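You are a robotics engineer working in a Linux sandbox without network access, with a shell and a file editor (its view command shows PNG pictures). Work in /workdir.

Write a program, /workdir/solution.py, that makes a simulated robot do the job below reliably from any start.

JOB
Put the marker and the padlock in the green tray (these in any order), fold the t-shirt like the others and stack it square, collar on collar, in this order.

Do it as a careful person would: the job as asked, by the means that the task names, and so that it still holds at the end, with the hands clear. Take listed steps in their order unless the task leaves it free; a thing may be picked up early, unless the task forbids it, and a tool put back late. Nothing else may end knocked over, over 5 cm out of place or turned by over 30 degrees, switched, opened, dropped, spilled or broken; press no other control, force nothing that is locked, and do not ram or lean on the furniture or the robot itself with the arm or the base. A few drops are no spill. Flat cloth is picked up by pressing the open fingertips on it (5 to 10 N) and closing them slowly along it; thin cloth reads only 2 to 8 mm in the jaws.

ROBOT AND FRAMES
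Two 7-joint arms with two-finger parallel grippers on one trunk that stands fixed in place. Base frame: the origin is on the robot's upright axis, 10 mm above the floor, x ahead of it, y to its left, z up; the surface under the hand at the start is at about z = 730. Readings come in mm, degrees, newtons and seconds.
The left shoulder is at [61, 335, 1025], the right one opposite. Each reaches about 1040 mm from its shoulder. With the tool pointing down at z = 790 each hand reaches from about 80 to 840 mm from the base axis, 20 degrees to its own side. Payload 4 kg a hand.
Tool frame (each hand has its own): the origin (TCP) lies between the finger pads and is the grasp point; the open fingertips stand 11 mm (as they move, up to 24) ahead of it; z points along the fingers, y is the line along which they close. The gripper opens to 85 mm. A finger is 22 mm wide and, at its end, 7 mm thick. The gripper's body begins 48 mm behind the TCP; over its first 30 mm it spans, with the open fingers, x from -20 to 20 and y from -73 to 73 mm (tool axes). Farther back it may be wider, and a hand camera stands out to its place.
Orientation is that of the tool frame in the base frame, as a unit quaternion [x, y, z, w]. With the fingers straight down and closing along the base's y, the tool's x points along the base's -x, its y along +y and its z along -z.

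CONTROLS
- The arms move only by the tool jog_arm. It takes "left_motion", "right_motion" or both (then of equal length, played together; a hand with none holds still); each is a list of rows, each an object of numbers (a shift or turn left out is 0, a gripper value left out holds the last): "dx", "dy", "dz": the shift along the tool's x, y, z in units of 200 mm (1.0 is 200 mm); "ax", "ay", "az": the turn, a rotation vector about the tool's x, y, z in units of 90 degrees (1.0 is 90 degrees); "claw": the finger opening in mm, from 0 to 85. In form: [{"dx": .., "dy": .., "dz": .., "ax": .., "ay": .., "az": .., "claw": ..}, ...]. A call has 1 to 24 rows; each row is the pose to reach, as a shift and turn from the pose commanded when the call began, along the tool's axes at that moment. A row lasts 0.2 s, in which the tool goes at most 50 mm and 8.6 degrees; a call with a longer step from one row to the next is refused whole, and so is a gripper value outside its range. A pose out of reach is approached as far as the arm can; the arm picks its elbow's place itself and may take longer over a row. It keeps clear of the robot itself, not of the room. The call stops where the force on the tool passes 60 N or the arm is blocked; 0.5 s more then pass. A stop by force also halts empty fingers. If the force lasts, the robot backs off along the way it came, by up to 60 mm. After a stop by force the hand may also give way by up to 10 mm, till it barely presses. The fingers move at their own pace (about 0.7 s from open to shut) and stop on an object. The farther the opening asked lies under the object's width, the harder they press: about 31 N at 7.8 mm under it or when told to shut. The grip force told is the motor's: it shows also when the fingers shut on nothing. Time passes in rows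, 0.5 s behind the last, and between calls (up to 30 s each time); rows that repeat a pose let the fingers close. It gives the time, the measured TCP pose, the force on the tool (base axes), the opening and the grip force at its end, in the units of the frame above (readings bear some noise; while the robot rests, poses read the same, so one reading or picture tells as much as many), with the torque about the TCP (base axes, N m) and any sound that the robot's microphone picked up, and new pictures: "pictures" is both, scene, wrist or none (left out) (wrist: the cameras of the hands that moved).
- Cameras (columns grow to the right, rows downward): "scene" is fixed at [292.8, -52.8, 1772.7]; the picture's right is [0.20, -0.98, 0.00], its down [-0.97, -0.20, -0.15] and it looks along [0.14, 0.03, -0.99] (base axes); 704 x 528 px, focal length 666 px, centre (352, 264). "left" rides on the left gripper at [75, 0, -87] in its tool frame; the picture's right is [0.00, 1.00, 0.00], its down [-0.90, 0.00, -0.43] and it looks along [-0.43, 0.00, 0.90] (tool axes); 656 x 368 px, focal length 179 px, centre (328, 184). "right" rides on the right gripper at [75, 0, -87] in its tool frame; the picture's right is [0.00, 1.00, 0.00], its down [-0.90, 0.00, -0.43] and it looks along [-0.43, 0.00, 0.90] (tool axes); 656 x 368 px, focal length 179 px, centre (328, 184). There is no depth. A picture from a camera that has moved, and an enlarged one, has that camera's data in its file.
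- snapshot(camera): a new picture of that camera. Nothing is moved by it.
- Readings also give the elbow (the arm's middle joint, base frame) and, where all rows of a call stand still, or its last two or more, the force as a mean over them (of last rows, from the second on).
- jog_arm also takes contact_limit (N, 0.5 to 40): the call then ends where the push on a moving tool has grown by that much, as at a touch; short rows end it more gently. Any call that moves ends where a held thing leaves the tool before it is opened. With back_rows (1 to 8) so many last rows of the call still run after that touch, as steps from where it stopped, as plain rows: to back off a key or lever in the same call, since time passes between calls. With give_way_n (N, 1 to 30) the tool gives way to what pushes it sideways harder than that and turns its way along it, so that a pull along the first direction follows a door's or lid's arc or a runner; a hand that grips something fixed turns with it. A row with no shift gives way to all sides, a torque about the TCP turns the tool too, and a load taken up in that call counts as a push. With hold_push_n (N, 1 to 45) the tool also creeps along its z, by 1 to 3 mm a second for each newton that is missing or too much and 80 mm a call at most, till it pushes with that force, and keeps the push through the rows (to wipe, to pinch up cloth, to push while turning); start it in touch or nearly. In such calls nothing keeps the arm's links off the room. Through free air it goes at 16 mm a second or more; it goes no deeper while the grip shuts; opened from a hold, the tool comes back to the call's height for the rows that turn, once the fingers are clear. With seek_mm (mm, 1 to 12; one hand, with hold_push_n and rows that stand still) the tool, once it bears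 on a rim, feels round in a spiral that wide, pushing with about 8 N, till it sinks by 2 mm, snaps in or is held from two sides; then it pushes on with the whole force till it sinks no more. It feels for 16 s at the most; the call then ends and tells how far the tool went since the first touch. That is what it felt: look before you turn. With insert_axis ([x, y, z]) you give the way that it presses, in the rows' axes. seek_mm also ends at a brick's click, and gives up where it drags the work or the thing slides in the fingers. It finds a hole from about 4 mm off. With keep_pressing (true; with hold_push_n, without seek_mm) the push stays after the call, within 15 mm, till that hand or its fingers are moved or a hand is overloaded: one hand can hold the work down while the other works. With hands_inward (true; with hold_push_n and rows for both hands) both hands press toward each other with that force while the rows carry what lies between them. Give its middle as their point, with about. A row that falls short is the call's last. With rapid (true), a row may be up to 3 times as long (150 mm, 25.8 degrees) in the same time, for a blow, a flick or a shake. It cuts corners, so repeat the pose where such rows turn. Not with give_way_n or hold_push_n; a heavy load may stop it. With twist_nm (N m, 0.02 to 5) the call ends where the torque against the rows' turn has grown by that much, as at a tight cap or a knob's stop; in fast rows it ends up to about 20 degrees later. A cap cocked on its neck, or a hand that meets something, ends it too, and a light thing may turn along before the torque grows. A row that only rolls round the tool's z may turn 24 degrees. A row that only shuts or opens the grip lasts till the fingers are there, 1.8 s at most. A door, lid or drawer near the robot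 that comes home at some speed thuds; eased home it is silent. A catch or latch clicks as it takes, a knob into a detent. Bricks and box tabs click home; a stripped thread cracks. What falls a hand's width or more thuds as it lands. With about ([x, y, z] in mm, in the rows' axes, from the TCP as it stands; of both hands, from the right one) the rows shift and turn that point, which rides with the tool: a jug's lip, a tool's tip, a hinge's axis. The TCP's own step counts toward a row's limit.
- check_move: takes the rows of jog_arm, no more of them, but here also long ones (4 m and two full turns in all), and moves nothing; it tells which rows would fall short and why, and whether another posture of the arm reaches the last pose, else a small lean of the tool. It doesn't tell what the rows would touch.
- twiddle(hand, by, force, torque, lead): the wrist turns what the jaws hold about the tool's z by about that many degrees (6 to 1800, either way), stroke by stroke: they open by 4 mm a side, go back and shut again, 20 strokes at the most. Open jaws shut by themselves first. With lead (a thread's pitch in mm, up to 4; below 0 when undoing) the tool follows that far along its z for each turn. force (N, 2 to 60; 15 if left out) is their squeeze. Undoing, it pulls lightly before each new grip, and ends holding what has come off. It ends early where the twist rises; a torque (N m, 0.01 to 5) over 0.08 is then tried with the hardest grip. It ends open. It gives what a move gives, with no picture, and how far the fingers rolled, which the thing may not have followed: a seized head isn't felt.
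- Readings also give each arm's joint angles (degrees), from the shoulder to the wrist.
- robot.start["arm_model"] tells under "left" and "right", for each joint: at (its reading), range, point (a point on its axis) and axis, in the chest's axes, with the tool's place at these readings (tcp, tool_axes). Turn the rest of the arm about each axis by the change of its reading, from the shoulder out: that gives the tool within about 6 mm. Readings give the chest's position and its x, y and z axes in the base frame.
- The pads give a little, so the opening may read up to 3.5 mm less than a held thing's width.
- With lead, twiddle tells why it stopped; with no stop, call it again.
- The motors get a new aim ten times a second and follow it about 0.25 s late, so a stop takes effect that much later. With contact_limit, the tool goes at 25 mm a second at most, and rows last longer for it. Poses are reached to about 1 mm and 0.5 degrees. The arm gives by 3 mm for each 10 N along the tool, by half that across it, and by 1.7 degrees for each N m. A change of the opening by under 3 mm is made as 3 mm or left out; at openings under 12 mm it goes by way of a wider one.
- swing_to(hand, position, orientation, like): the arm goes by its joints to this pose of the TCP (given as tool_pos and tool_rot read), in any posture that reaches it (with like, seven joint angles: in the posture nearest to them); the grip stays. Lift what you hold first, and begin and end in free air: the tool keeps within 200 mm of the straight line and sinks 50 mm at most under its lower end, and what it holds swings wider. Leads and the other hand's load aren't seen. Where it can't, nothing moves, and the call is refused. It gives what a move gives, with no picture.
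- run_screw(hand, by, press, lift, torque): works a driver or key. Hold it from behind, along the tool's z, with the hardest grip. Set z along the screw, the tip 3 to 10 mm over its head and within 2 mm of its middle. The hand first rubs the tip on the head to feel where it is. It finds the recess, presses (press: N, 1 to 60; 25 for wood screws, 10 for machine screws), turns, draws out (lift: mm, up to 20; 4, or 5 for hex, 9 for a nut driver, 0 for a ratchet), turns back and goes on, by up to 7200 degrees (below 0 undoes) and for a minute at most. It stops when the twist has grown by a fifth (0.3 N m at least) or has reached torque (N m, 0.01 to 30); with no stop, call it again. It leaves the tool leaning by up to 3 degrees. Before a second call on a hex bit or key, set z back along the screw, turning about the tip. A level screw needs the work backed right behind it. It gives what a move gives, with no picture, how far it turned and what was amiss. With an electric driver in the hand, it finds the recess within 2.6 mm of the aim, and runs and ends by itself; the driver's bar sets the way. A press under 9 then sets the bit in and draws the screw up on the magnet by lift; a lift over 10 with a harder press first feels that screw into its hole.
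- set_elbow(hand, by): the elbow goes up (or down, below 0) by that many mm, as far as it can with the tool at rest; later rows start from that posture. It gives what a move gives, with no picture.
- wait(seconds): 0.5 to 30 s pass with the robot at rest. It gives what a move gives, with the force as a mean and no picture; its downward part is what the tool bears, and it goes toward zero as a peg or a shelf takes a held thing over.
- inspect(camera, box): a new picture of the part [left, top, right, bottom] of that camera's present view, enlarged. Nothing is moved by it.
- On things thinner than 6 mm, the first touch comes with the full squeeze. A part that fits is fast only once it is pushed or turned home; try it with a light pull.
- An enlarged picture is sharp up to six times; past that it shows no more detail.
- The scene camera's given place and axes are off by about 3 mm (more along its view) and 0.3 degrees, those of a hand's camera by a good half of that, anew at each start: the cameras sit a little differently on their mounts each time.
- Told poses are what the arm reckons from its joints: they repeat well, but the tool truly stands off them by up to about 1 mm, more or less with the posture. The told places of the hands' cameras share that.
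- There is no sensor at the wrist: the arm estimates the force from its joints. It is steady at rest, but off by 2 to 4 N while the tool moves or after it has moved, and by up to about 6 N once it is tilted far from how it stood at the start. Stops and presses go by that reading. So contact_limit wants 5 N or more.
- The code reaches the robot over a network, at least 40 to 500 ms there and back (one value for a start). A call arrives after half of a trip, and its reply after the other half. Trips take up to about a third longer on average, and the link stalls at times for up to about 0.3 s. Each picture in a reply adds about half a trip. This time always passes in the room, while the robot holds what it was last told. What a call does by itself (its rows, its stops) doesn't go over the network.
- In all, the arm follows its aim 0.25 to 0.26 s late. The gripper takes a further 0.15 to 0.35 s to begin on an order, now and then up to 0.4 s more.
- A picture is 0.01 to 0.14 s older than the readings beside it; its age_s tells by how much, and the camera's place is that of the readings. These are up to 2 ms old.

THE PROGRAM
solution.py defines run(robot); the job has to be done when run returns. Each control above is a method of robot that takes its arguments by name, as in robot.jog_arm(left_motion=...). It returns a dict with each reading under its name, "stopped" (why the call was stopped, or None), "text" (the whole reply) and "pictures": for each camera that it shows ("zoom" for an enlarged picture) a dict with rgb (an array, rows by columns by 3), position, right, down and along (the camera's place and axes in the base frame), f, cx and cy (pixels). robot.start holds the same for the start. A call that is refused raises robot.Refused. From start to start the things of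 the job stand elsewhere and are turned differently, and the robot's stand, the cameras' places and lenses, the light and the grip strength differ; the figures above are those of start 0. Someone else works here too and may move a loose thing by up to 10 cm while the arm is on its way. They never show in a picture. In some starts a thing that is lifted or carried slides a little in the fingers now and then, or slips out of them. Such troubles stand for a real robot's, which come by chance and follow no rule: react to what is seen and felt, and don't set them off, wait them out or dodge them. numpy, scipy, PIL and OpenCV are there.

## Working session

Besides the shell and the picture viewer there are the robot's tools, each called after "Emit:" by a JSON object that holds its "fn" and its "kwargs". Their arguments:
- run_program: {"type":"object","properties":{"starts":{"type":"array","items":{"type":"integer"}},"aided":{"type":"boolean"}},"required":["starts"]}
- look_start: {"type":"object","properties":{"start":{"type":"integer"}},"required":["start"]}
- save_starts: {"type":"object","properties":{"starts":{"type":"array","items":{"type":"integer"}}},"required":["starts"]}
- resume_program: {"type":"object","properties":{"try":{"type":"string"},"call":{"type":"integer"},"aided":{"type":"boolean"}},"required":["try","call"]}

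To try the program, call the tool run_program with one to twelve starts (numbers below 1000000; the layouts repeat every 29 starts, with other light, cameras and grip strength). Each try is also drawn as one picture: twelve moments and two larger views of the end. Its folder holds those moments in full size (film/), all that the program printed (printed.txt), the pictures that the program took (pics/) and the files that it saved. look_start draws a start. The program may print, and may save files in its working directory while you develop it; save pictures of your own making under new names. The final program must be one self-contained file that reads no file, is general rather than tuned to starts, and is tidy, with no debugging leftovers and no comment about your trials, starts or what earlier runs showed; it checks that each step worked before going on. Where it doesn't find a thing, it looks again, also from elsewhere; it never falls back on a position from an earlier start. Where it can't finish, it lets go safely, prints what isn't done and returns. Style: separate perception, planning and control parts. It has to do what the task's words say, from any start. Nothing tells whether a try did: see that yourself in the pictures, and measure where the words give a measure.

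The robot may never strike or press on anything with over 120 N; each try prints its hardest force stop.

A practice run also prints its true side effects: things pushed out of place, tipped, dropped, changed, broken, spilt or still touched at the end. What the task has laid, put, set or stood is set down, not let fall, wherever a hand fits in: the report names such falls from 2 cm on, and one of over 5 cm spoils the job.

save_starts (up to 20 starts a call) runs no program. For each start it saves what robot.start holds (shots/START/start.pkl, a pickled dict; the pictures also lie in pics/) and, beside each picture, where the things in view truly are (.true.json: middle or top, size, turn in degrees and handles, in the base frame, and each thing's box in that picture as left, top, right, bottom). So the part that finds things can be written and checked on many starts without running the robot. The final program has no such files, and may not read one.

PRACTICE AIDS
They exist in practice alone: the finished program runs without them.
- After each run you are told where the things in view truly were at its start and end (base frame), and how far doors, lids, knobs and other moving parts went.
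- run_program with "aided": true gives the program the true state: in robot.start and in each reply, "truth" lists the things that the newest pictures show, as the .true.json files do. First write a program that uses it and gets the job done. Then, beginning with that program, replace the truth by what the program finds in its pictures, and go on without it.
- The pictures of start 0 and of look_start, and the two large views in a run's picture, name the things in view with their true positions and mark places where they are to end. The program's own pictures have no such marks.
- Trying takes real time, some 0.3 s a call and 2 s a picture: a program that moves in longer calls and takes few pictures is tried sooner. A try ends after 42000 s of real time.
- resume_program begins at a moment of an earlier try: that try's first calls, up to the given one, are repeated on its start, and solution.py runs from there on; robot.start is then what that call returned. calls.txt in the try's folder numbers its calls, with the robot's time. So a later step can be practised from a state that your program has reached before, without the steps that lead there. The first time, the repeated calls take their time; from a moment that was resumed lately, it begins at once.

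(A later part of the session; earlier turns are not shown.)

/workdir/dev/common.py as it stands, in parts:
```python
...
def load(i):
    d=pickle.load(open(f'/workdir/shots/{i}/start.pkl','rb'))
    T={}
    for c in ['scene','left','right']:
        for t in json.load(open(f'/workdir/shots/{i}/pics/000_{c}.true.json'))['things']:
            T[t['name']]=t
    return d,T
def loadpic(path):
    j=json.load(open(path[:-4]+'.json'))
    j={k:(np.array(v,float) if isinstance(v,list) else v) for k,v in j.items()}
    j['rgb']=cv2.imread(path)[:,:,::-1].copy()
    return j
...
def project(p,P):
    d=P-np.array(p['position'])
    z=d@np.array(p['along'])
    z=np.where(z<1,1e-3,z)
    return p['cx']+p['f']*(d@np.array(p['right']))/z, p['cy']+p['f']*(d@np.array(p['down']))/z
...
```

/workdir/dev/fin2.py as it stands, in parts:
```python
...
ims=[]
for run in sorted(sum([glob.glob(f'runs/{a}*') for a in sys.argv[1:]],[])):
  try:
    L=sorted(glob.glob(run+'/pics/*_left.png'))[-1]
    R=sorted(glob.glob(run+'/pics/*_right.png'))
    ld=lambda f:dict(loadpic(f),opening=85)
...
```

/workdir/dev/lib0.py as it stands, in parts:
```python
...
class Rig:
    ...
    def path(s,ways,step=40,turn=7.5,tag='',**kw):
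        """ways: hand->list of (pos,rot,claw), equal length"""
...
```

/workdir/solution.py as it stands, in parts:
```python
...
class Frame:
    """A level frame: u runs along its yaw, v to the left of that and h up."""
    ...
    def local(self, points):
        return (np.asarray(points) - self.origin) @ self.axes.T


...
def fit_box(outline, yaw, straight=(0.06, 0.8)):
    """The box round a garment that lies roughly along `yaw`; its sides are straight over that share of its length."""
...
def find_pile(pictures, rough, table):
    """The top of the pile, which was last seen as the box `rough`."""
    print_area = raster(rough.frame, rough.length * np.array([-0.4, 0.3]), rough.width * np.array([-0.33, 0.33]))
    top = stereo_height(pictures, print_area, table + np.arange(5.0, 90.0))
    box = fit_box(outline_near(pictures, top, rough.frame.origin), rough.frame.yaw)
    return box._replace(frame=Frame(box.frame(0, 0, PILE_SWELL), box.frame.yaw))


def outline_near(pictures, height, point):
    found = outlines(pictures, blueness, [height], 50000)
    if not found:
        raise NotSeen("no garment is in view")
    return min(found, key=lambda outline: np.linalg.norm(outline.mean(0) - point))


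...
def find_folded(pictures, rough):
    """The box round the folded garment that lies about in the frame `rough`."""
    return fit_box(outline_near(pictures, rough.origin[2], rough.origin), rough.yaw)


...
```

View /workdir/out/o.png

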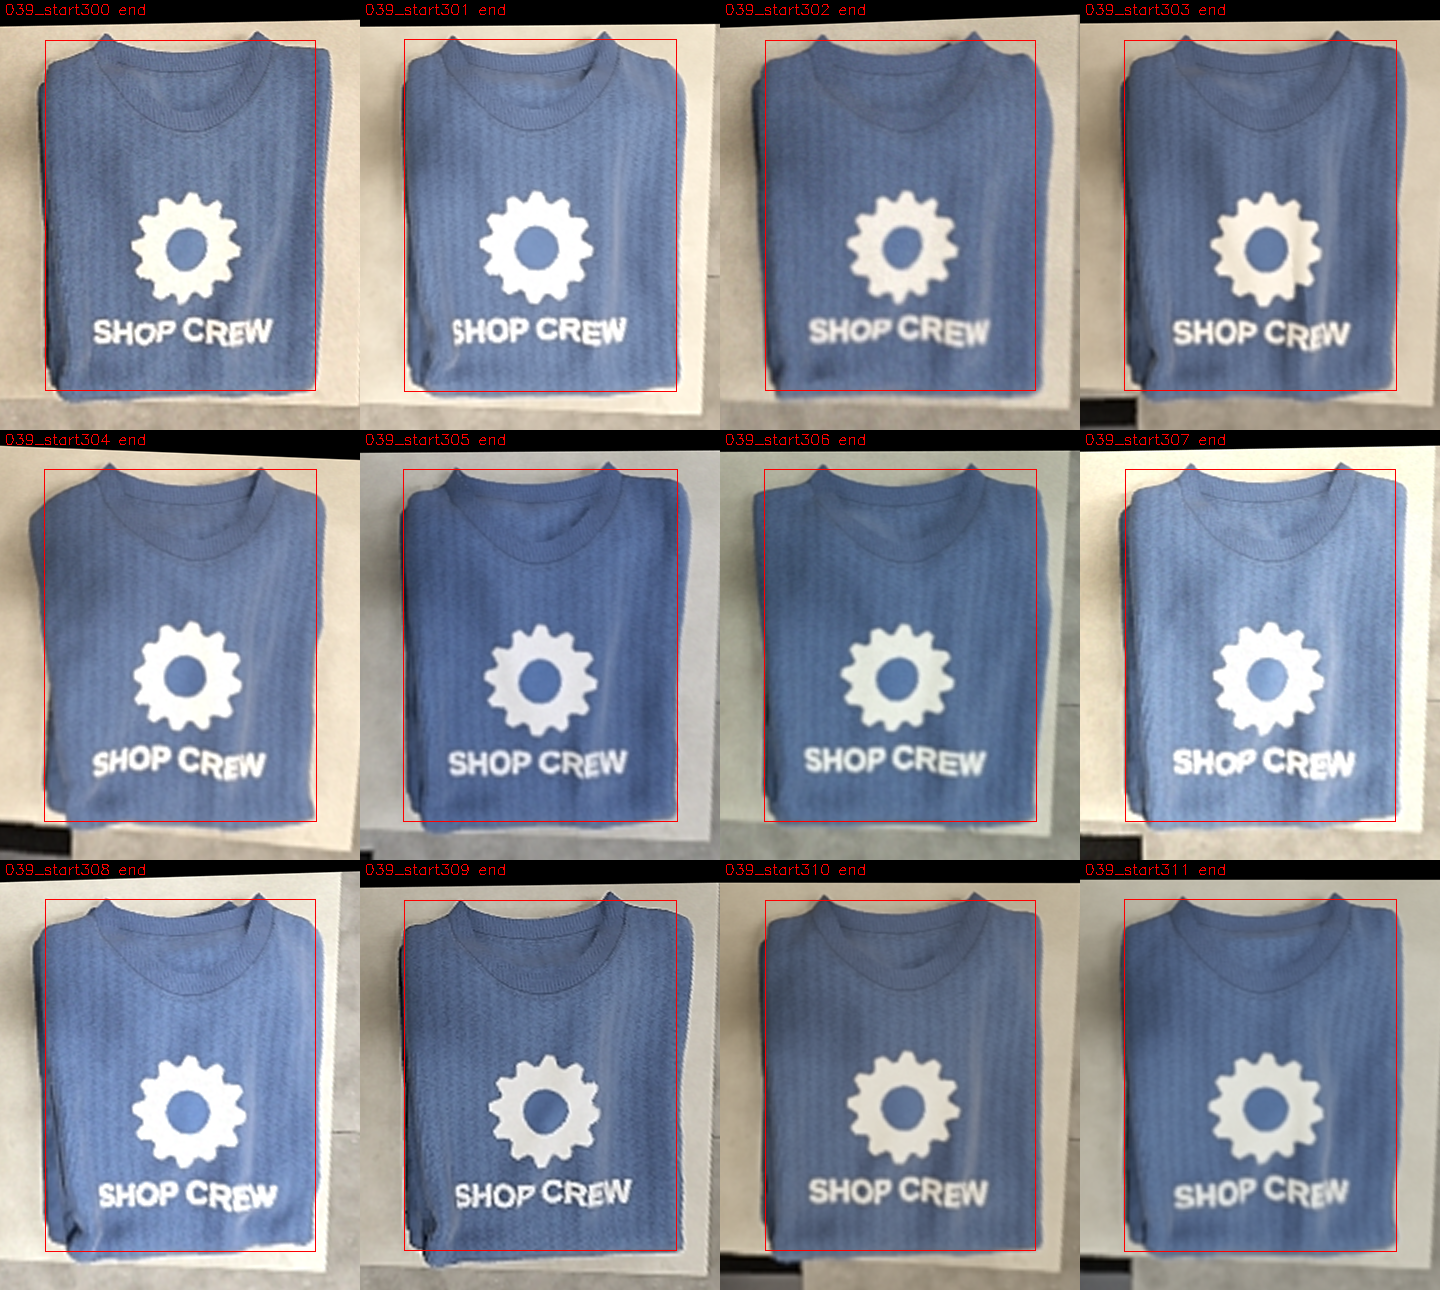

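Emit:
{"fn": "run_program", "kwargs": {"starts": [312,313,314,315,316,317,318,319,320,322,323,324], "aided": false}}

```text
start 312: the program ran to its end; ended at 208 s after 93 calls; force stops 0; side effects: none; picture: runs/040_start312/film.png
truly, at the start (base frame, mm): marker middle [377.0, 92.0, 754.0], turned 17.0 degrees; finds top [552.0, 132.0, 748.0], turned -94.0 degrees; padlock middle [407.0, 262.0, 752.0], turned 20.0 degrees; blue t-shirt middle [658.0, -267.0, 746.0], its own corners (two of the hem, then the upper outer ends) [[273.0, -488.0, 746.0], [310.0, 8.0, 746.0], [866.0, 80.0, 746.0], [813.0, -642.0, 746.0]], the middle of its top edge [970.0, -290.0, 746.0], 100% lying open; green tray middle [552.0, 132.0, 759.0], turned -94.0 degrees
truly, at the end (base frame, mm): marker middle [529.0, 122.0, 758.0], turned -94.0 degrees; finds top [552.0, 131.0, 748.0], turned -94.0 degrees; padlock middle [570.0, 176.0, 756.0], turned -5.0 degrees; blue t-shirt middle [427.0, -684.0, 799.0], its own corners (two of the hem, then the upper outer ends) [[579.0, -652.0, 785.0], [589.0, -727.0, 788.0], [498.0, -647.0, 803.0], [496.0, -698.0, 790.0]], the middle of its top edge [604.0, -695.0, 785.0], 26% lying open; green tray middle [552.0, 131.0, 759.0], turned -94.0 degrees; folded blue t-shirt middle [434.0, -683.0, 774.0], turned -91.0 degrees

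start 313: the program ran to its end; ended at 230 s after 98 calls; force stops 0; side effects: none; picture: runs/040_start313/film.png
truly, at the start (base frame, mm): marker middle [306.0, 391.0, 745.0], turned 48.0 degrees; finds top [519.0, 281.0, 739.0], turned -86.0 degrees; padlock middle [400.0, 233.0, 743.0], turned -106.0 degrees; blue t-shirt middle [679.0, -99.0, 738.0], its own corners (two of the hem, then the upper outer ends) [[328.0, -371.0, 737.0], [296.0, 125.0, 737.0], [838.0, 274.0, 737.0], [884.0, -449.0, 737.0]], the middle of its top edge [991.0, -79.0, 737.0], 100% lying open; green tray middle [519.0, 281.0, 750.0], turned -86.0 degrees
truly, at the end (base frame, mm): marker middle [495.0, 294.0, 749.0], turned -86.0 degrees; finds top [519.0, 281.0, 739.0], turned -86.0 degrees; padlock middle [537.0, 246.0, 747.0], turned -176.0 degrees; blue t-shirt middle [505.0, -542.0, 789.0], its own corners (two of the hem, then the upper outer ends) [[642.0, -520.0, 783.0], [660.0, -545.0, 781.0], [567.0, -493.0, 805.0], [572.0, -538.0, 784.0]], the middle of its top edge [678.0, -510.0, 776.0], 27% lying open; folded blue t-shirt middle [510.0, -541.0, 765.0], turned -82.0 degrees; folded blue t-shirt middle [525.0, -536.0, 745.0], turned -84.0 degrees; green tray middle [519.0, 281.0, 750.0], turned -86.0 degrees

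start 314: the program ran to its end; ended at 233 s after 93 calls; force stops 0; side effects: none; picture: runs/040_start314/film.png
truly, at the start (base frame, mm): marker middle [443.0, 327.0, 743.0], turned -138.0 degrees; finds top [562.0, 257.0, 737.0], turned -95.0 degrees; padlock middle [343.0, 341.0, 741.0], turned -38.0 degrees; blue t-shirt middle [661.0, -144.0, 735.0], its own corners (two of the hem, then the upper outer ends) [[273.0, -358.0, 735.0], [318.0, 137.0, 735.0], [876.0, 200.0, 735.0], [810.0, -521.0, 734.0]], the middle of its top edge [973.0, -172.0, 735.0], 100% lying open; green tray middle [562.0, 257.0, 748.0], turned -95.0 degrees
truly, at the end (base frame, mm): marker middle [543.0, 271.0, 747.0], turned -95.0 degrees; finds top [563.0, 257.0, 737.0], turned -95.0 degrees; padlock middle [576.0, 211.0, 745.0], turned -5.0 degrees; blue t-shirt middle [414.0, -556.0, 786.0], its own corners (two of the hem, then the upper outer ends) [[555.0, -524.0, 774.0], [573.0, -621.0, 777.0], [484.0, -504.0, 799.0], [494.0, -563.0, 780.0]], the middle of its top edge [589.0, -565.0, 774.0], 27% lying open; folded blue t-shirt middle [422.0, -559.0, 762.0], turned -92.0 degrees; folded blue t-shirt middle [436.0, -558.0, 742.0], turned -94.0 degrees; green tray middle [563.0, 257.0, 748.0], turned -95.0 degrees

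start 315: the program ran to its end; ended at 232 s after 93 calls; force stops 0; side effects: none; picture: runs/040_start315/film.png
truly, at the start (base frame, mm): marker middle [520.0, 277.0, 754.0], turned 140.0 degrees; finds top [624.0, 110.0, 749.0], turned -95.0 degrees; padlock middle [477.0, 64.0, 753.0], turned -129.0 degrees; blue t-shirt middle [722.0, -291.0, 747.0], its own corners (two of the hem, then the upper outer ends) [[333.0, -504.0, 747.0], [380.0, -9.0, 747.0], [937.0, 52.0, 746.0], [869.0, -669.0, 746.0]], the middle of its top edge [1034.0, -321.0, 747.0], 100% lying open; green tray middle [624.0, 110.0, 760.0], turned -95.0 degrees
truly, at the end (base frame, mm): marker middle [602.0, 123.0, 758.0], turned 85.0 degrees; finds top [624.0, 110.0, 749.0], turned -95.0 degrees; padlock middle [636.0, 68.0, 757.0], turned 175.0 degrees; blue t-shirt middle [484.0, -709.0, 800.0], its own corners (two of the hem, then the upper outer ends) [[630.0, -673.0, 787.0], [627.0, -753.0, 791.0], [550.0, -723.0, 817.0], [575.0, -727.0, 811.0]], the middle of its top edge [657.0, -720.0, 786.0], 28% lying open; green tray middle [624.0, 110.0, 760.0], turned -95.0 degrees

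start 316: the program ran to its end; ended at 223 s after 93 calls; force stops 0; side effects: none; picture: runs/040_start316/film.png
truly, at the start (base frame, mm): marker middle [343.0, 107.0, 749.0], turned -16.0 degrees; finds top [506.0, 173.0, 743.0], turned -86.0 degrees; padlock middle [285.0, 249.0, 747.0], turned 79.0 degrees; blue t-shirt middle [667.0, -207.0, 741.0], its own corners (two of the hem, then the upper outer ends) [[318.0, -480.0, 741.0], [284.0, 17.0, 741.0], [825.0, 167.0, 741.0], [874.0, -556.0, 740.0]], the middle of its top edge [980.0, -186.0, 741.0], 100% lying open; green tray middle [506.0, 173.0, 754.0], turned -86.0 degrees
truly, at the end (base frame, mm): marker middle [480.0, 156.0, 753.0], turned -87.0 degrees; finds top [506.0, 173.0, 743.0], turned -86.0 degrees; padlock middle [515.0, 217.0, 751.0], turned 3.0 degrees; blue t-shirt middle [490.0, -675.0, 793.0], its own corners (two of the hem, then the upper outer ends) [[609.0, -642.0, 780.0], [613.0, -697.0, 796.0], [551.0, -615.0, 806.0], [567.0, -683.0, 786.0]], the middle of its top edge [664.0, -646.0, 780.0], 26% lying open; green tray middle [506.0, 173.0, 754.0], turned -86.0 degrees

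start 317: the program ran to its end; ended at 208 s after 93 calls; force stops 0; side effects: none; picture: runs/040_start317/film.png
truly, at the start (base frame, mm): marker middle [333.0, 241.0, 758.0], turned -25.0 degrees; finds top [502.0, 266.0, 753.0], turned -93.0 degrees; padlock middle [332.0, 390.0, 757.0], turned 74.0 degrees; blue t-shirt middle [614.0, -132.0, 751.0], its own corners (two of the hem, then the upper outer ends) [[233.0, -359.0, 750.0], [262.0, 138.0, 750.0], [817.0, 219.0, 750.0], [775.0, -504.0, 750.0]], the middle of its top edge [926.0, -150.0, 750.0], 100% lying open; green tray middle [502.0, 266.0, 764.0], turned -93.0 degrees
truly, at the end (base frame, mm): marker middle [476.0, 252.0, 762.0], turned -93.0 degrees; finds top [502.0, 265.0, 753.0], turned -93.0 degrees; padlock middle [518.0, 310.0, 761.0], turned -3.0 degrees; blue t-shirt middle [374.0, -557.0, 802.0], its own corners (two of the hem, then the upper outer ends) [[526.0, -532.0, 793.0], [537.0, -656.0, 793.0], [444.0, -512.0, 805.0], [450.0, -572.0, 795.0]], the middle of its top edge [550.0, -564.0, 790.0], 26% lying open; folded blue t-shirt middle [386.0, -555.0, 778.0], turned -91.0 degrees; folded blue t-shirt middle [401.0, -555.0, 758.0], turned -93.0 degrees; green tray middle [502.0, 265.0, 764.0], turned -93.0 degrees

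start 318: the program ran to its end; ended at 241 s after 98 calls; force stops 0; side effects: none; picture: runs/040_start318/film.png
truly, at the start (base frame, mm): marker middle [400.0, 103.0, 759.0], turned -12.0 degrees; finds top [564.0, 202.0, 753.0], turned -93.0 degrees; padlock middle [444.0, 210.0, 757.0], turned -18.0 degrees; blue t-shirt middle [680.0, -194.0, 752.0], its own corners (two of the hem, then the upper outer ends) [[300.0, -424.0, 751.0], [325.0, 73.0, 751.0], [880.0, 158.0, 751.0], [843.0, -565.0, 751.0]], the middle of its top edge [992.0, -210.0, 751.0], 100% lying open; green tray middle [564.0, 202.0, 764.0], turned -93.0 degrees
truly, at the end (base frame, mm): marker middle [541.0, 190.0, 763.0], turned -93.0 degrees; finds top [565.0, 202.0, 753.0], turned -93.0 degrees; padlock middle [582.0, 243.0, 761.0], turned -3.0 degrees; blue t-shirt middle [454.0, -656.0, 801.0], its own corners (two of the hem, then the upper outer ends) [[588.0, -620.0, 802.0], [602.0, -734.0, 803.0], [533.0, -617.0, 808.0], [536.0, -666.0, 796.0]], the middle of its top edge [630.0, -665.0, 790.0], 28% lying open; green tray middle [565.0, 202.0, 764.0], turned -93.0 degrees; folded blue t-shirt middle [460.0, -649.0, 779.0], turned -89.0 degrees; folded blue t-shirt middle [474.0, -645.0, 758.0], turned -90.0 degrees

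start 319: the program ran to its end; ended at 216 s after 93 calls; force stops 0; side effects: none; picture: runs/040_start319/film.png
truly, at the start (base frame, mm): marker middle [413.0, 58.0, 758.0], turned -25.0 degrees; finds top [553.0, 100.0, 752.0], turned -91.0 degrees; padlock middle [413.0, 250.0, 756.0], turned -57.0 degrees; blue t-shirt middle [683.0, -291.0, 751.0], its own corners (two of the hem, then the upper outer ends) [[313.0, -536.0, 750.0], [319.0, -39.0, 750.0], [870.0, 68.0, 750.0], [861.0, -656.0, 750.0]], the middle of its top edge [997.0, -295.0, 750.0], 100% lying open; green tray middle [553.0, 100.0, 763.0], turned -91.0 degrees
truly, at the end (base frame, mm): marker middle [527.0, 84.0, 762.0], turned -91.0 degrees; finds top [553.0, 100.0, 752.0], turned -91.0 degrees; padlock middle [567.0, 137.0, 760.0], turned -180.0 degrees; blue t-shirt middle [473.0, -739.0, 802.0], its own corners (two of the hem, then the upper outer ends) [[618.0, -706.0, 796.0], [631.0, -778.0, 793.0], [564.0, -723.0, 804.0], [563.0, -725.0, 796.0]], the middle of its top edge [650.0, -734.0, 789.0], 27% lying open; green tray middle [553.0, 100.0, 763.0], turned -91.0 degrees

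start 320: the program ran to its end; ended at 219 s after 100 calls; force stops 0; side effects: none; picture: runs/040_start320/film.png
truly, at the start (base frame, mm): marker middle [473.0, 297.0, 757.0], turned -158.0 degrees; finds top [528.0, 100.0, 752.0], turned -93.0 degrees; padlock middle [325.0, 147.0, 756.0], turned -35.0 degrees; blue t-shirt middle [643.0, -297.0, 750.0], its own corners (two of the hem, then the upper outer ends) [[264.0, -526.0, 750.0], [289.0, -30.0, 750.0], [843.0, 56.0, 749.0], [807.0, -667.0, 749.0]], the middle of its top edge [956.0, -312.0, 750.0], 100% lying open; green tray middle [528.0, 100.0, 763.0], turned -93.0 degrees
truly, at the end (base frame, mm): marker middle [509.0, 110.0, 762.0], turned 87.0 degrees; finds top [528.0, 100.0, 752.0], turned -93.0 degrees; padlock middle [542.0, 57.0, 760.0], turned -3.0 degrees; blue t-shirt middle [414.0, -725.0, 803.0], its own corners (two of the hem, then the upper outer ends) [[546.0, -722.0, 797.0], [563.0, -757.0, 793.0], [498.0, -693.0, 821.0], [487.0, -740.0, 796.0]], the middle of its top edge [592.0, -719.0, 789.0], 26% lying open; green tray middle [528.0, 100.0, 763.0], turned -93.0 degrees
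Trying again: the fingers did not come down beside the marker.

start 322: the program ran to its end; ended at 215 s after 93 calls; force stops 0; side effects: none; picture: runs/040_start322/film.png
truly, at the start (base frame, mm): marker middle [382.0, 4.0, 743.0], turned 7.0 degrees; finds top [581.0, 47.0, 738.0], turned -97.0 degrees; padlock middle [512.0, 231.0, 742.0], turned 52.0 degrees; blue t-shirt middle [668.0, -356.0, 736.0], its own corners (two of the hem, then the upper outer ends) [[273.0, -559.0, 735.0], [333.0, -65.0, 735.0], [892.0, -18.0, 735.0], [805.0, -737.0, 735.0]], the middle of its top edge [979.0, -394.0, 735.0], 100% lying open; green tray middle [581.0, 47.0, 749.0], turned -97.0 degrees
truly, at the end (base frame, mm): marker middle [554.0, 36.0, 747.0], turned -97.0 degrees; finds top [581.0, 47.0, 738.0], turned -97.0 degrees; padlock middle [599.0, 89.0, 746.0], turned -6.0 degrees; blue t-shirt middle [411.0, -775.0, 787.0], its own corners (two of the hem, then the upper outer ends) [[539.0, -739.0, 779.0], [574.0, -887.0, 779.0], [498.0, -753.0, 799.0], [476.0, -783.0, 784.0]], the middle of its top edge [584.0, -809.0, 774.0], 27% lying open; green tray middle [581.0, 47.0, 749.0], turned -97.0 degrees

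start 323: the program ran to its end; ended at 243 s after 93 calls; force stops 0; side effects: none; picture: runs/040_start323/film.png
truly, at the start (base frame, mm): marker middle [391.0, 90.0, 758.0], turned 2.0 degrees; finds top [548.0, 136.0, 752.0], turned -92.0 degrees; padlock middle [430.0, 198.0, 756.0], turned 48.0 degrees; blue t-shirt middle [667.0, -259.0, 751.0], its own corners (two of the hem, then the upper outer ends) [[290.0, -493.0, 750.0], [310.0, 4.0, 750.0], [864.0, 95.0, 750.0], [834.0, -629.0, 750.0]], the middle of its top edge [980.0, -273.0, 750.0], 100% lying open; green tray middle [548.0, 136.0, 763.0], turned -92.0 degrees
truly, at the end (base frame, mm): marker middle [527.0, 122.0, 762.0], turned -93.0 degrees; finds top [549.0, 136.0, 752.0], turned -92.0 degrees; padlock middle [568.0, 181.0, 760.0], turned -2.0 degrees; blue t-shirt middle [445.0, -694.0, 802.0], its own corners (two of the hem, then the upper outer ends) [[607.0, -628.0, 789.0], [595.0, -742.0, 798.0], [519.0, -652.0, 819.0], [530.0, -714.0, 798.0]], the middle of its top edge [622.0, -695.0, 789.0], 26% lying open; green tray middle [549.0, 136.0, 763.0], turned -92.0 degrees; folded blue t-shirt middle [453.0, -693.0, 778.0], turned -91.0 degrees

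start 324: the program ran to its end; ended at 240 s after 93 calls; force stops 0; side effects: none; picture: runs/040_start324/film.png
truly, at the start (base frame, mm): marker middle [364.0, 292.0, 758.0], turned -151.0 degrees; finds top [514.0, 214.0, 753.0], turned -90.0 degrees; padlock middle [398.0, 140.0, 757.0], turned -86.0 degrees; blue t-shirt middle [651.0, -175.0, 751.0], its own corners (two of the hem, then the upper outer ends) [[285.0, -426.0, 751.0], [282.0, 71.0, 751.0], [831.0, 188.0, 750.0], [836.0, -536.0, 750.0]], the middle of its top edge [964.0, -173.0, 751.0], 100% lying open; green tray middle [514.0, 214.0, 764.0], turned -90.0 degrees
truly, at the end (base frame, mm): marker middle [493.0, 222.0, 763.0], turned 90.0 degrees; finds top [514.0, 214.0, 753.0], turned -90.0 degrees; padlock middle [529.0, 172.0, 761.0], turned -180.0 degrees; blue t-shirt middle [453.0, -608.0, 801.0], its own corners (two of the hem, then the upper outer ends) [[570.0, -575.0, 797.0], [626.0, -662.0, 793.0], [520.0, -567.0, 813.0], [555.0, -641.0, 796.0]], the middle of its top edge [626.0, -608.0, 790.0], 27% lying open; green tray middle [514.0, 214.0, 764.0], turned -90.0 degrees; folded blue t-shirt middle [460.0, -607.0, 778.0], turned -84.0 degrees; folded blue t-shirt middle [475.0, -601.0, 758.0], turned -86.0 degrees
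```

```bash
cd /workdir && M=b python dev/fin2.py 040; cmp solution.py runs/040_start324/solution.py && echo same
```

```text
040_start312 pile 353x273 stack 363x268 end 357x267 | over L 2 R 3 far 11 near 10 | moved [15.  2.] turned 3 0
040_start313 pile 351x272 stack 362x271 end 362x271 | over L 2 R 4 far 16 near 3 | moved [11.  1.] turned 3 0
040_start314 pile 351x272 stack 359x271 end 362x271 | over L 7 R 2 far 10 near 4 | moved [7. 0.] turned 3 0
040_start315 pile 351x272 stack 360x279 end 358x281 | over L 23 R 7 far 8 near 17 | moved [16. -4.] turned 5 0
040_start316 pile 352x273 stack 362x267 end 361x268 | over L 2 R 2 far 9 near 6 | moved [13. -1.] turned 3 0
040_start317 pile 350x273 stack 373x267 end 365x267 | over L 0 R 6 far 10 near 18 | moved [ 0. -5.] turned 1 0
040_start318 pile 355x272 stack 360x279 end 360x280 | over L 2 R 23 far 12 near 2 | moved [13. -9.] turned 0 0
040_start319 pile 354x273 stack 364x272 end 364x273 | over L 1 R 8 far 9 near 5 | moved [15. -5.] turned 2 0
040_start320 pile 356x275 stack 365x268 end 362x270 | over L 7 R -1 far 14 near 5 | moved [14. -6.] turned 3 1
040_start322 pile 353x272 stack 358x282 end 358x283 | over L 2 R 26 far 6 near 5 | moved [ 12. -14.] turned 0 0
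040_start323 pile 353x272 stack 363x268 end 363x269 | over L 3 R 9 far 9 near 7 | moved [13. -3.] turned 2 0
040_start324 pile 352x272 stack 357x278 end 357x278 | over L 7 R 17 far 8 near 1 | moved [8. 1.] turned 2 0
same
```

View /workdir/out/o.png

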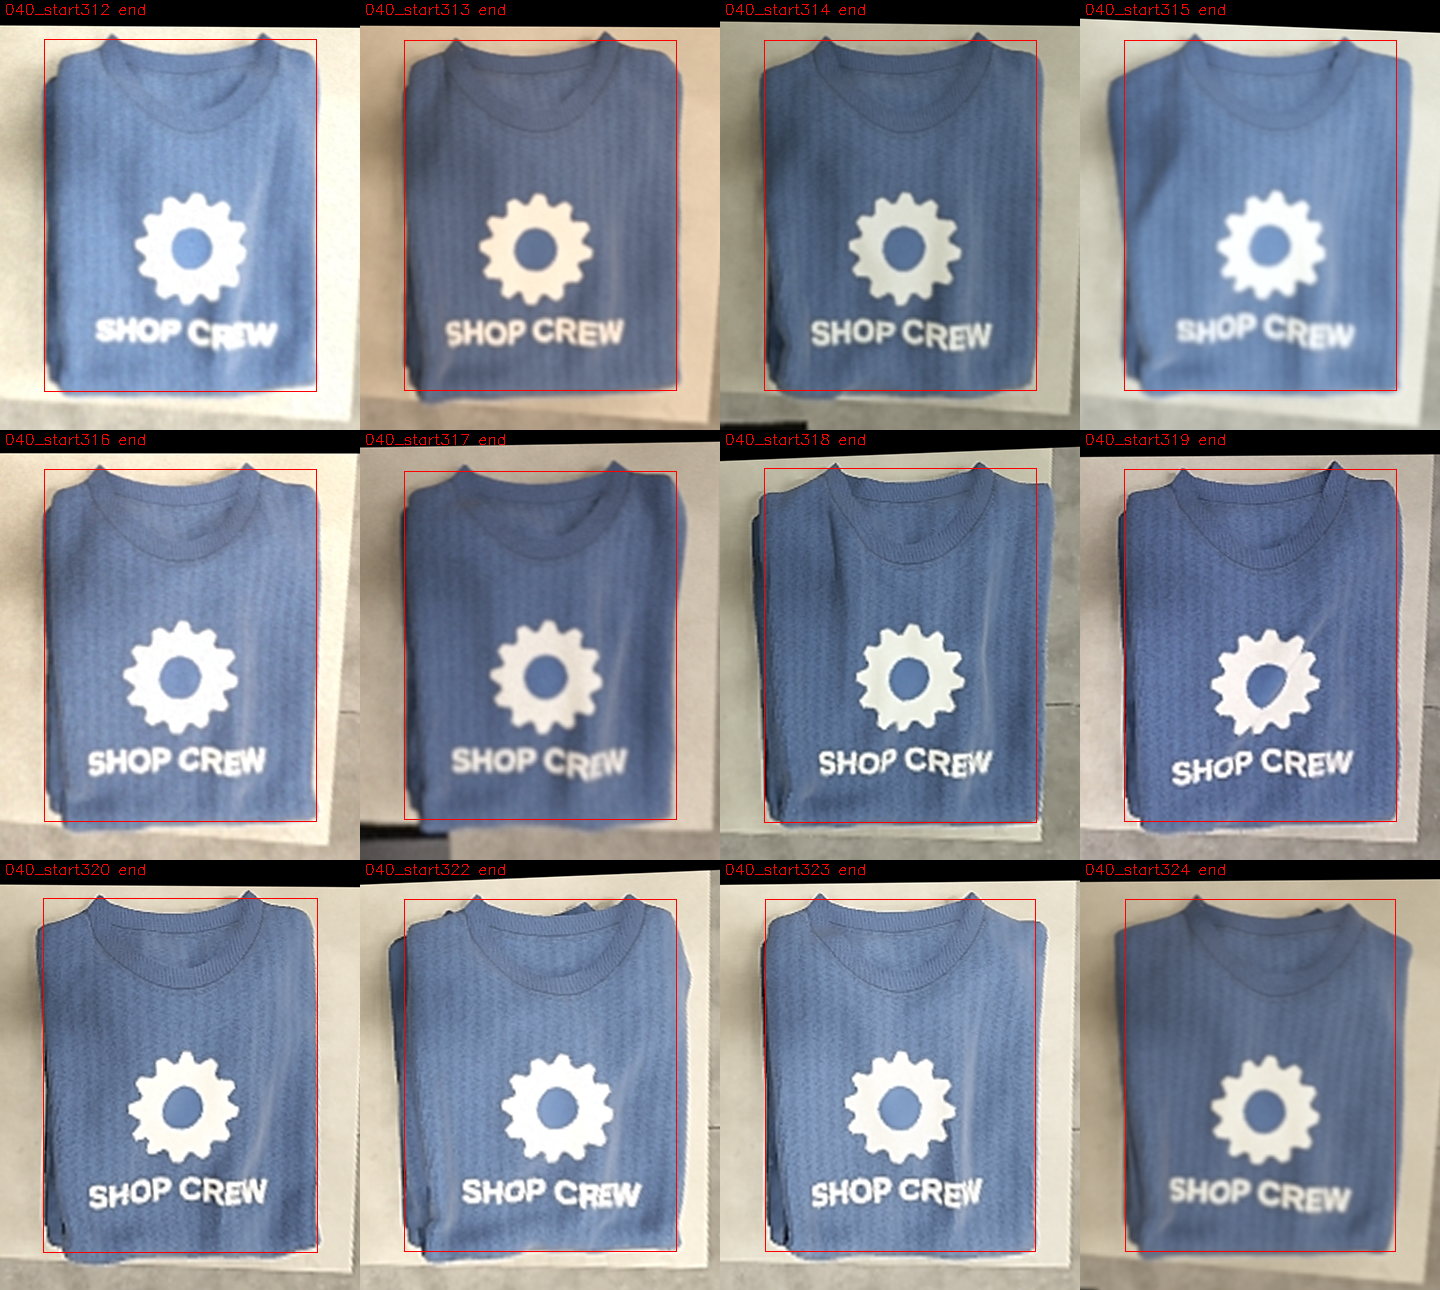

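```bash
cd /workdir && cat > dev/shape.py <<'EOF'
import sys,glob,re,os;sys.path.insert(0,'dev');sys.path.insert(0,'.')
from common import *
import solution as S
rows=[];ims=[]
def tips(loc):
    a=loc[loc[:,1]>20];b=loc[loc[:,1]<-20]
    f=lambda a:a[a[:,0]>a[:,0].max()-2.5].mean(0)
    return f(a),f(b)
def sides(loc,u):
    a=loc[np.abs(loc[:,0]-u)<6,1];return a.max(),a.min()
for run in sorted(sum([glob.glob(f'runs/{a}*') for a in sys.argv[1:]],[])):
  try:
    LL=sorted(glob.glob(run+'/pics/*_left.png'));L=LL[-1]
    R=sorted(glob.glob(run+'/pics/*_right.png'))
    ld=lambda f:dict(loadpic(f),opening=85)
    bf=[f for f in R if f<L]
    before=[ld(f) for f in bf[-2:]];after=[ld(f) for f in R if f>L]
    sp=[ld(LL[-2]),ld(bf[-3])]
    def rough(P):
        p=P[1];o=p['position'];d=p['along']-0.5*p['down'];c=o+d*(775-o[2])/d[2]
        return S.fit_box(S.outline_near(P,775,c),0)
    pile=S.find_pile(before,rough(before),735);tab=pile.frame.origin[2]-43
    c=(sp[0]['position']+sp[1]['position'])/2;c[2]=tab+5
    strip=S.find_folded(sp,S.Frame(c,-4))
    sl=strip.frame.local(S.outline_near(sp,tab+5,strip.frame.origin))
    a,b=tips(sl);far=strip.length/2
    top=S.Frame(pile.frame(0,0,8),pile.frame.yaw)
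    l1=pile.frame.local(S.outline_near(after[:1],top.origin[2],top.origin));l2=pile.frame.local(S.outline_near(after[1:2],top.origin[2],top.origin))
    A=tips(l1)[0];B=tips(l2)[1]
    r=[int(run[-3:]),strip.frame.yaw,pile.frame.yaw,pile.frame.origin[0],*sides(sl,far-60),*sides(sl,far-200),*sides(sl,0),*sides(sl,-far+30),a[1],b[1],A[1],B[1],l1[l1[:,0]>0,1].max(),l2[l2[:,0]>0,1].min()]
    rows.append(r);print(' '.join('%4.0f'%x for x in r))
  except Exception as e: print(run,repr(e))
rows=np.array(rows);np.save('out/shape.npy',rows)
print(' '.join('%4.0f'%x for x in rows.mean(0)));print(' '.join('%4.1f'%x for x in rows.std(0)))
for k in (-4,-3,-2,-1):print(' '.join('%4.1f'%x for x in np.corrcoef(rows.T)[k]))
EOF
echo "  id  syw  pyw   px  shL  shR  chL  chR  waL  waR  heL  heR  tpL  tpR  TPL  TPR  OVL  OVR"; python dev/shape.py 038 039 040; python - <<'EOF'
import sys;sys.path.insert(0,'/workdir/dev')
from common import *
for c in ['scene','right']:
  for t in json.load(open(f'/workdir/shots/10/pics/000_{c}.true.json'))['things']:
    if 'folded' in t['name']:print(t)
EOF
```

```text
  id  syw  pyw   px  shL  shR  chL  chR  waL  waR  heL  heR  tpL  tpR  TPL  TPR  OVL  OVR
 205   -2    8  538  131 -135  132 -132  131 -131  132 -137   76  -77   77  -75  138 -141
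 220   -2    2  410  126 -132  131 -132  131 -133  136 -143   66  -86   71  -69  143 -137
 300   -2    4  486  127 -133  131 -131  131 -133  136 -139   68  -87   69  -86  138 -147
 301   -2    2  455  127 -129  129 -131  131 -130  131 -139   80  -75   85  -70  138 -144
 302   -2    7  499  129 -134  131 -134  135 -134  137 -143   71  -80   64  -89  138 -156
 303   -2   -1  400  127 -134  129 -128  130 -132  134 -140   68  -85   70  -84  137 -141
 304   -2    3  397  127 -133  128 -128  131 -132  134 -135   80  -74   84  -70  163 -138
 305   -2    2  427  128 -136  131 -133  132 -132  129 -145   76  -78   79  -75  139 -146
 306   -3    9  507  129 -134  132 -133  134 -133  133 -137   77  -77   76  -75  146 -146
 307   -2    3  409  128 -133  130 -132  132 -132  135 -140   68  -86   65  -88  138 -145
 308   -4   -1  448  132 -134  132 -131  132 -131  134 -139   70  -82   62  -91  137 -157
 309   -2    6  466  129 -137  129 -129  131 -131  130 -138   71  -82   75  -77  138 -151
 310   -3    1  382  132 -136  136 -135  137 -138  140 -142   70  -83   73  -81  138 -143
 311   -3    1  382  129 -131  130 -131  135 -134  140 -144   69  -85   75  -80  138 -141
 312   -3   -1  437  128 -135  129 -131  131 -134  138 -144   66  -88   68  -87  138 -139
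 313   -1    8  498  129 -135  132 -132  133 -133  133 -135   71  -80   83  -66  138 -140
 314   -4   -2  423  128 -132  131 -132  135 -134  138 -139   66  -84   77  -78  143 -138
 315   -4   -2  498  134 -139  134 -137  138 -135  133 -138   68  -85   74  -80  159 -143
 316   -2    8  469  128 -132  128 -131  129 -129  129 -138   78  -77   81  -69  138 -138
 317   -3   -1  388  129 -132  129 -128  130 -131  134 -143   70  -84   73  -80  137 -142
 318   -3    1  457  138 -137  136 -137  137 -136  132 -142   66  -88   52  -96  139 -159
 319   -2    3  466  130 -132  132 -131  131 -135  138 -141   75  -79   70  -82  138 -144
 320   -2   -1  426  134 -137  134 -134  132 -132  132 -141   75  -81   81  -69  145 -136
 322   -5   -4  443  133 -136  132 -132  131 -133  140 -145   62  -92   47 -108  138 -162
 323   -2   -1  455  130 -134  129 -131  132 -132  137 -143   80  -74   78  -75  138 -145
 324   -1    6  446  125 -139  130 -130  132 -132  134 -136   66  -86   60  -94  143 -153
 304   -3    2  447  129 -134  131 -132  133 -133  135 -140   71  -82   72  -81  141 -145
27.4  0.9  3.7 41.0  2.8  2.3  2.1  2.2  2.2  1.9  3.1  3.0  5.1  4.7  9.1  9.8  6.2  7.0
-0.1  0.5  0.3  0.0 -0.4  0.3 -0.3  0.2 -0.1  0.3 -0.4  0.4  0.7  0.7  1.0  0.9  0.3  0.8
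-0.3  0.5  0.4  0.0 -0.3  0.3 -0.2  0.1 -0.1  0.3 -0.4  0.4  0.7  0.7  0.9  1.0  0.2  0.8
 0.0 -0.1 -0.1  0.0  0.0 -0.3  0.0 -0.1  0.2 -0.1 -0.1  0.4  0.2  0.2  0.3  0.2  1.0  0.2
-0.3  0.4  0.0 -0.3 -0.4  0.3 -0.3  0.2 -0.2  0.1 -0.1  0.2  0.3  0.3  0.8  0.8  0.2  1.0
```

```bash
cd /workdir && python - <<'EOF'
import glob,json
n=0
for f in sorted(glob.glob('shots/*/pics/*.true.json')):
  for t in json.load(open(f))['things']:
    if 'folded' in t['name'] and n<3:print(f,t);n+=1
EOF
grep -n "SPREADING\|SIDE_CREEP\|TURN_CREEP\|fold_width" solution.py
```

```text
shots/41/pics/000_left.true.json {'name': 'folded blue t-shirt', 'centre': [520.0, -630.0, 763.0], 'size': [286.0, 372.0, 20.0], 'yaw': -85.0, 'tilt': 0, 'foot_top_z': [753.0, 773.0], 'box': [0, 180, 25, 224]}
shots/41/pics/000_left.true.json {'name': 'folded blue t-shirt', 'centre': [537.0, -624.0, 742.0], 'size': [286.0, 372.0, 20.0], 'yaw': -87.0, 'tilt': 0, 'foot_top_z': [730.0, 755.0], 'box': [0, 160, 40, 222]}
shots/41/pics/000_right.true.json {'name': 'folded blue t-shirt', 'centre': [520.0, -630.0, 763.0], 'size': [286.0, 372.0, 20.0], 'yaw': -85.0, 'tilt': 0, 'foot_top_z': [753.0, 773.0], 'box': [0, 0, 218, 220]}
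381:SIDE_CREEP = {"left": 4.0, "right": 18.0}
382:TURN_CREEP = {"left": 28.0, "right": 19.0}
384:SPREADING = 4.0              # the strip widens by this much when it is stacked
527:            crease = width / 2 + SIDE_CREEP[hand]
569:            tip = site(site.local(held[hand].tip)[0], fold - (width + TURN_CREEP[hand]) * share)
827:        self.shirt = self.pile = self.pile_home = self.tray = self.area = self.fold_width = None
873:        self.fold_width = self.pile.width - SPREADING
1015:        rise, fall = side_fold_ways(shirt, arms.poses(), self.fold_width)
1021:        arms, shirt, width = self.arms, self.shirt, self.fold_width
1047:        middle = site(shirt.length / 2, -self.fold_width / 2, 5)
1049:        if abs(strip.width - self.fold_width) > 50 or abs(strip.length - shirt.length) > 60:
1077:        if cloth_lies_at([self.arms.look("left")], site(self.shirt.length / 2, -self.fold_width / 2)):
```

```bash
cd /workdir && for n in $(ls runs | cut -c1-3 | sort -u); do f=$(ls -d runs/${n}* | head -1); echo "$n $(ls -d runs/${n}* | wc -l) $(grep -h '^WAIST_INSET\|^CUP\|^WAIST_OPENING\|^INSET' $f/solution.py 2>/dev/null| cut -c1-48 | sed 's/ *#.*//' | tr '\n' ' ') $(grep -o 'least_lean=[0-9][0-9]' $f/solution.py | tr '\n' ' ')"; done | tail -32; grep -n "" runs/039_start304/calls.txt | sed -n 60,80p | tr '\n' ';'; ls dev; cat dev/build.py; cat dev/src/05_debug.py
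```

```text
008 1  
009 1  
010 8  
011 2  
012 8 WAIST_INSET = 45.0 WAIST_OPENING = 60  
013 12 WAIST_INSET = 45.0 WAIST_OPENING = 60  
014 12 INSET = (60.0, 60.0) WAIST_OPENING = 64  
015 12 INSET = (64.0, 64.0) WAIST_OPENING = 64  
016 12 INSET = (64.0, 64.0) WAIST_OPENING = 64  
017 12 INSET = (64.0, 64.0) WAIST_OPENING = 64  
018 1 INSET = (64.0, 64.0) CUP = 0.0 WAIST_OPENING = 64  
019 1 INSET = (64.0, 64.0) CUP = 0.0 WAIST_OPENING = 64  
020 12 INSET = (64.0, 64.0) CUP = 15.0 WAIST_OPENING = 64  
021 12 INSET = (64.0, 64.0) CUP = 15.0 WAIST_OPENING = 64  
022 1 INSET = (64.0, 64.0) CUP = 15.0 WAIST_OPENING = 64  
024 12 INSET = (62.0, 64.0) CUP = 15.0 WAIST_OPENING = 64  
025 1 INSET = (62.0, 64.0) CUP = 15.0 WAIST_OPENING = 64  
026 1 INSET = (62.0, 64.0) CUP = 15.0 WAIST_OPENING = 64  
027 1 INSET = (62.0, 64.0) CUP = 15.0 WAIST_OPENING = 64  
028 12 INSET = (62.0, 64.0) CUP = 15.0 WAIST_OPENING = 64  
029 2 INSET = (62.0, 64.0) CUP = 15.0 WAIST_OPENING = 64  
030 12 INSET = (62.0, 64.0) CUP = 15.0 WAIST_OPENING = 64  
031 1 INSET = (62.0, 64.0) CUP = 15.0 WAIST_OPENING = 64  
032 1 INSET = (62.0, 64.0) CUP = 15.0 WAIST_OPENING = 64  
033 1 INSET = (62.0, 64.0) CUP = 15.0 WAIST_OPENING = 64  
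034 1 INSET = (62.0, 64.0) CUP = 15.0 WAIST_OPENING = 64  
035 1 INSET = (62.0, 64.0) CUP = 15.0 WAIST_OPENING = 64  
036 1 INSET = (62.0, 64.0) CUP = 15.0 WAIST_OPENING = 64  
037 12 INSET = (62.0, 64.0) CUP = 15.0 WAIST_OPENING = 64  
038 2 WAIST_OPENING = 64.0 WAIST_INSET = {"left": 54.0, "right": 64.0} CUP = 15.0  least_lean=22 
039 12 WAIST_OPENING = 64.0 WAIST_INSET = {"left": 54.0, "right": 64.0} CUP = 15.0  least_lean=22 
040 12 WAIST_OPENING = 64.0 WAIST_INSET = {"left": 54.0, "right": 64.0} CUP = 15.0  least_lean=22 
60:60 124.8 s jog_arm;61:61 127.3 s jog_arm;62:62 127.4 s snapshot;63:63 127.5 s snapshot;64:64 131.9 s jog_arm;65:65 134.5 s jog_arm;66:66 136.0 s jog_arm;67:67 139.0 s jog_arm;68:68 139.1 s snapshot;69:69 141.2 s jog_arm;70:70 141.3 s snapshot;71:71 145.1 s jog_arm;72:72 155.7 s jog_arm;73:73 157.2 s jog_arm;74:74 161.0 s jog_arm;75:75 165.6 s jog_arm;76:76 170.5 s jog_arm;77:77 173.3 s jog_arm;78:78 176.6 s jog_arm;79:79 176.7 s snapshot;80:80 180.5 s jog_arm;L.py
build.py
cl.py
common.py
dry.py
e1.py
e2.py
e3.py
e4.py
e5.py
e6.py
e7.py
ed.py
fin.py
fin2.py
final.py
hang.py
hooks.py
kin.py
lg.sh
lib0.py
mid.py
mont.py
ov.py
per.py
rel.py
rs.py
s2.py
s3.py
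s4.py
sc.py
shape.py
sheet.py
sheet2.py
src
src014
src016
src017
src021
src024
src030
src037
src038
st.py
t1.py
t2.py
t3.py
t4.py
t5.py
t6.py
tz.py
w.sh
import sys,glob;sys.path[:0]=['dev']
from common import load
src=''.join(open(f).read() for f in sorted(glob.glob('dev/src/*.py')))
src+=open('dev/hooks.py').read()
var=eval(sys.argv[1]) if len(sys.argv)>1 else {}
if var:
    tab={}
    for ks,v in var.items():
        for k in ks:tab.setdefault(tuple(map(float,load(k)[0]['pictures']['scene']['position'])),{}).update(v)
    src+=f'''
_run=run
def run(robot):
    V={tab!r}
    v=next((V[k] for k in V if np.linalg.norm(np.subtract(k,robot.start["pictures"]["scene"]["position"]))<.3),{{}});say(v);globals().update(v)
    _run(robot)
'''
open('solution.py','w').write(src)
import time, pickle, sys
np.set_printoptions(precision=0, suppress=True, linewidth=200)
T0 = time.time(); LOG = open("log.txt", "w"); NC = [0]
def log(*a):
    print(*a, file=LOG, flush=True)
def say(*a):
    print(*a); log(*a)
def trace(s, control, arguments, reply):
    NC[0] += 1; r = s.readings
    f = sys._getframe(2); names = []
    while f and f.f_code.co_name != "run": names.append(f.f_code.co_name); f = f.f_back
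    n = len(arguments.get("left_motion", arguments.get("right_motion", [])))
    log(NC[0], "<".join(x for x in names if x != "play")[:40], n or "", "t=%.1f" % r["time"], "wall %.0f" % (time.time() - T0), reply.get("stopped") or "",
        *([] if control == "snapshot" else [f"{h[0]}{s.pose(h).tip} F{np.array(r[h+'_contact_force'])} w{s.opening(h)} q{np.array(r[h+'_joint angles'])}" for h in HANDS if h + "_motion" in arguments or arguments.get("hand") == h]))
    for l in reply["text"].split("\n"):
        if l and not l.startswith(("time", "left", "right", "chest", "truth", "picture")): log("    !", l[:200])
def truths(s, word):
    return [t for t in s.readings.get("truth") or [] if word in t["name"]]


def report(job, frame):
    for t in job.arms.readings.get("truth") or []:
        if t["name"] == "blue t-shirt": log("   TRUE", *frame.local(t["own_corners"]), "neck", frame.local(t["neck"]), "top", t["top_z"] - frame.origin[2], {k: v for k, v in t.items() if k not in ("name", "centre", "corners", "own_corners", "neck", "top_z", "box")})
CLOTH = True
RESUME = None
HOOK = None
def checkpoint(job, *extra):
    def enc(x):
        if isinstance(x, Frame): return f"Frame({x.origin.round(1).tolist()},{x.yaw:.2f})"
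        if isinstance(x, np.ndarray): return f"np.array({x.round(1).tolist()})"
        if hasattr(x, "_fields"): return type(x).__name__ + "(" + ",".join(map(enc, x)) + ")"
        return repr(float(x))
    with open("states.txt", "a") as f:
        print(NC[0], sys._getframe(1).f_code.co_name, "dict(" + ",".join(f"{k}={enc(v)}" for k, v in job.__dict__.items() if k not in ("arms", "extra", "felt_heights")) + ",extra=[" + ",".join(map(enc, extra)) + "])", file=f)
def debug_steps(job, steps):
    if RESUME: job.__dict__.update(eval(RESUME))
    if HOOK: return [("hook", lambda: globals()[HOOK](job))]
    return steps if CLOTH else steps[:2]
def final_views(job, name="final"):
    f = job.pile.frame
    P = job.view(right=viewpoint("right", f(0, 0), 330, f.yaw))
    if name != "returned":
        with suppress(Trouble):
            job.arms.move({"right": [reachable("right", f(0, 290, 200), tool(f.yaw - 90, 30))]})
            P += job.view(right=reachable("right", f(0, 260, 20), tool(f.yaw - 90, 65)))
    pickle.dump(([dict(p, rgb=np.asarray(p["rgb"])) for p in P], f.origin, f.yaw), open(name + ".pkl", "wb"))

grep: runs/002_start1/solution.py: No such file or directory
```

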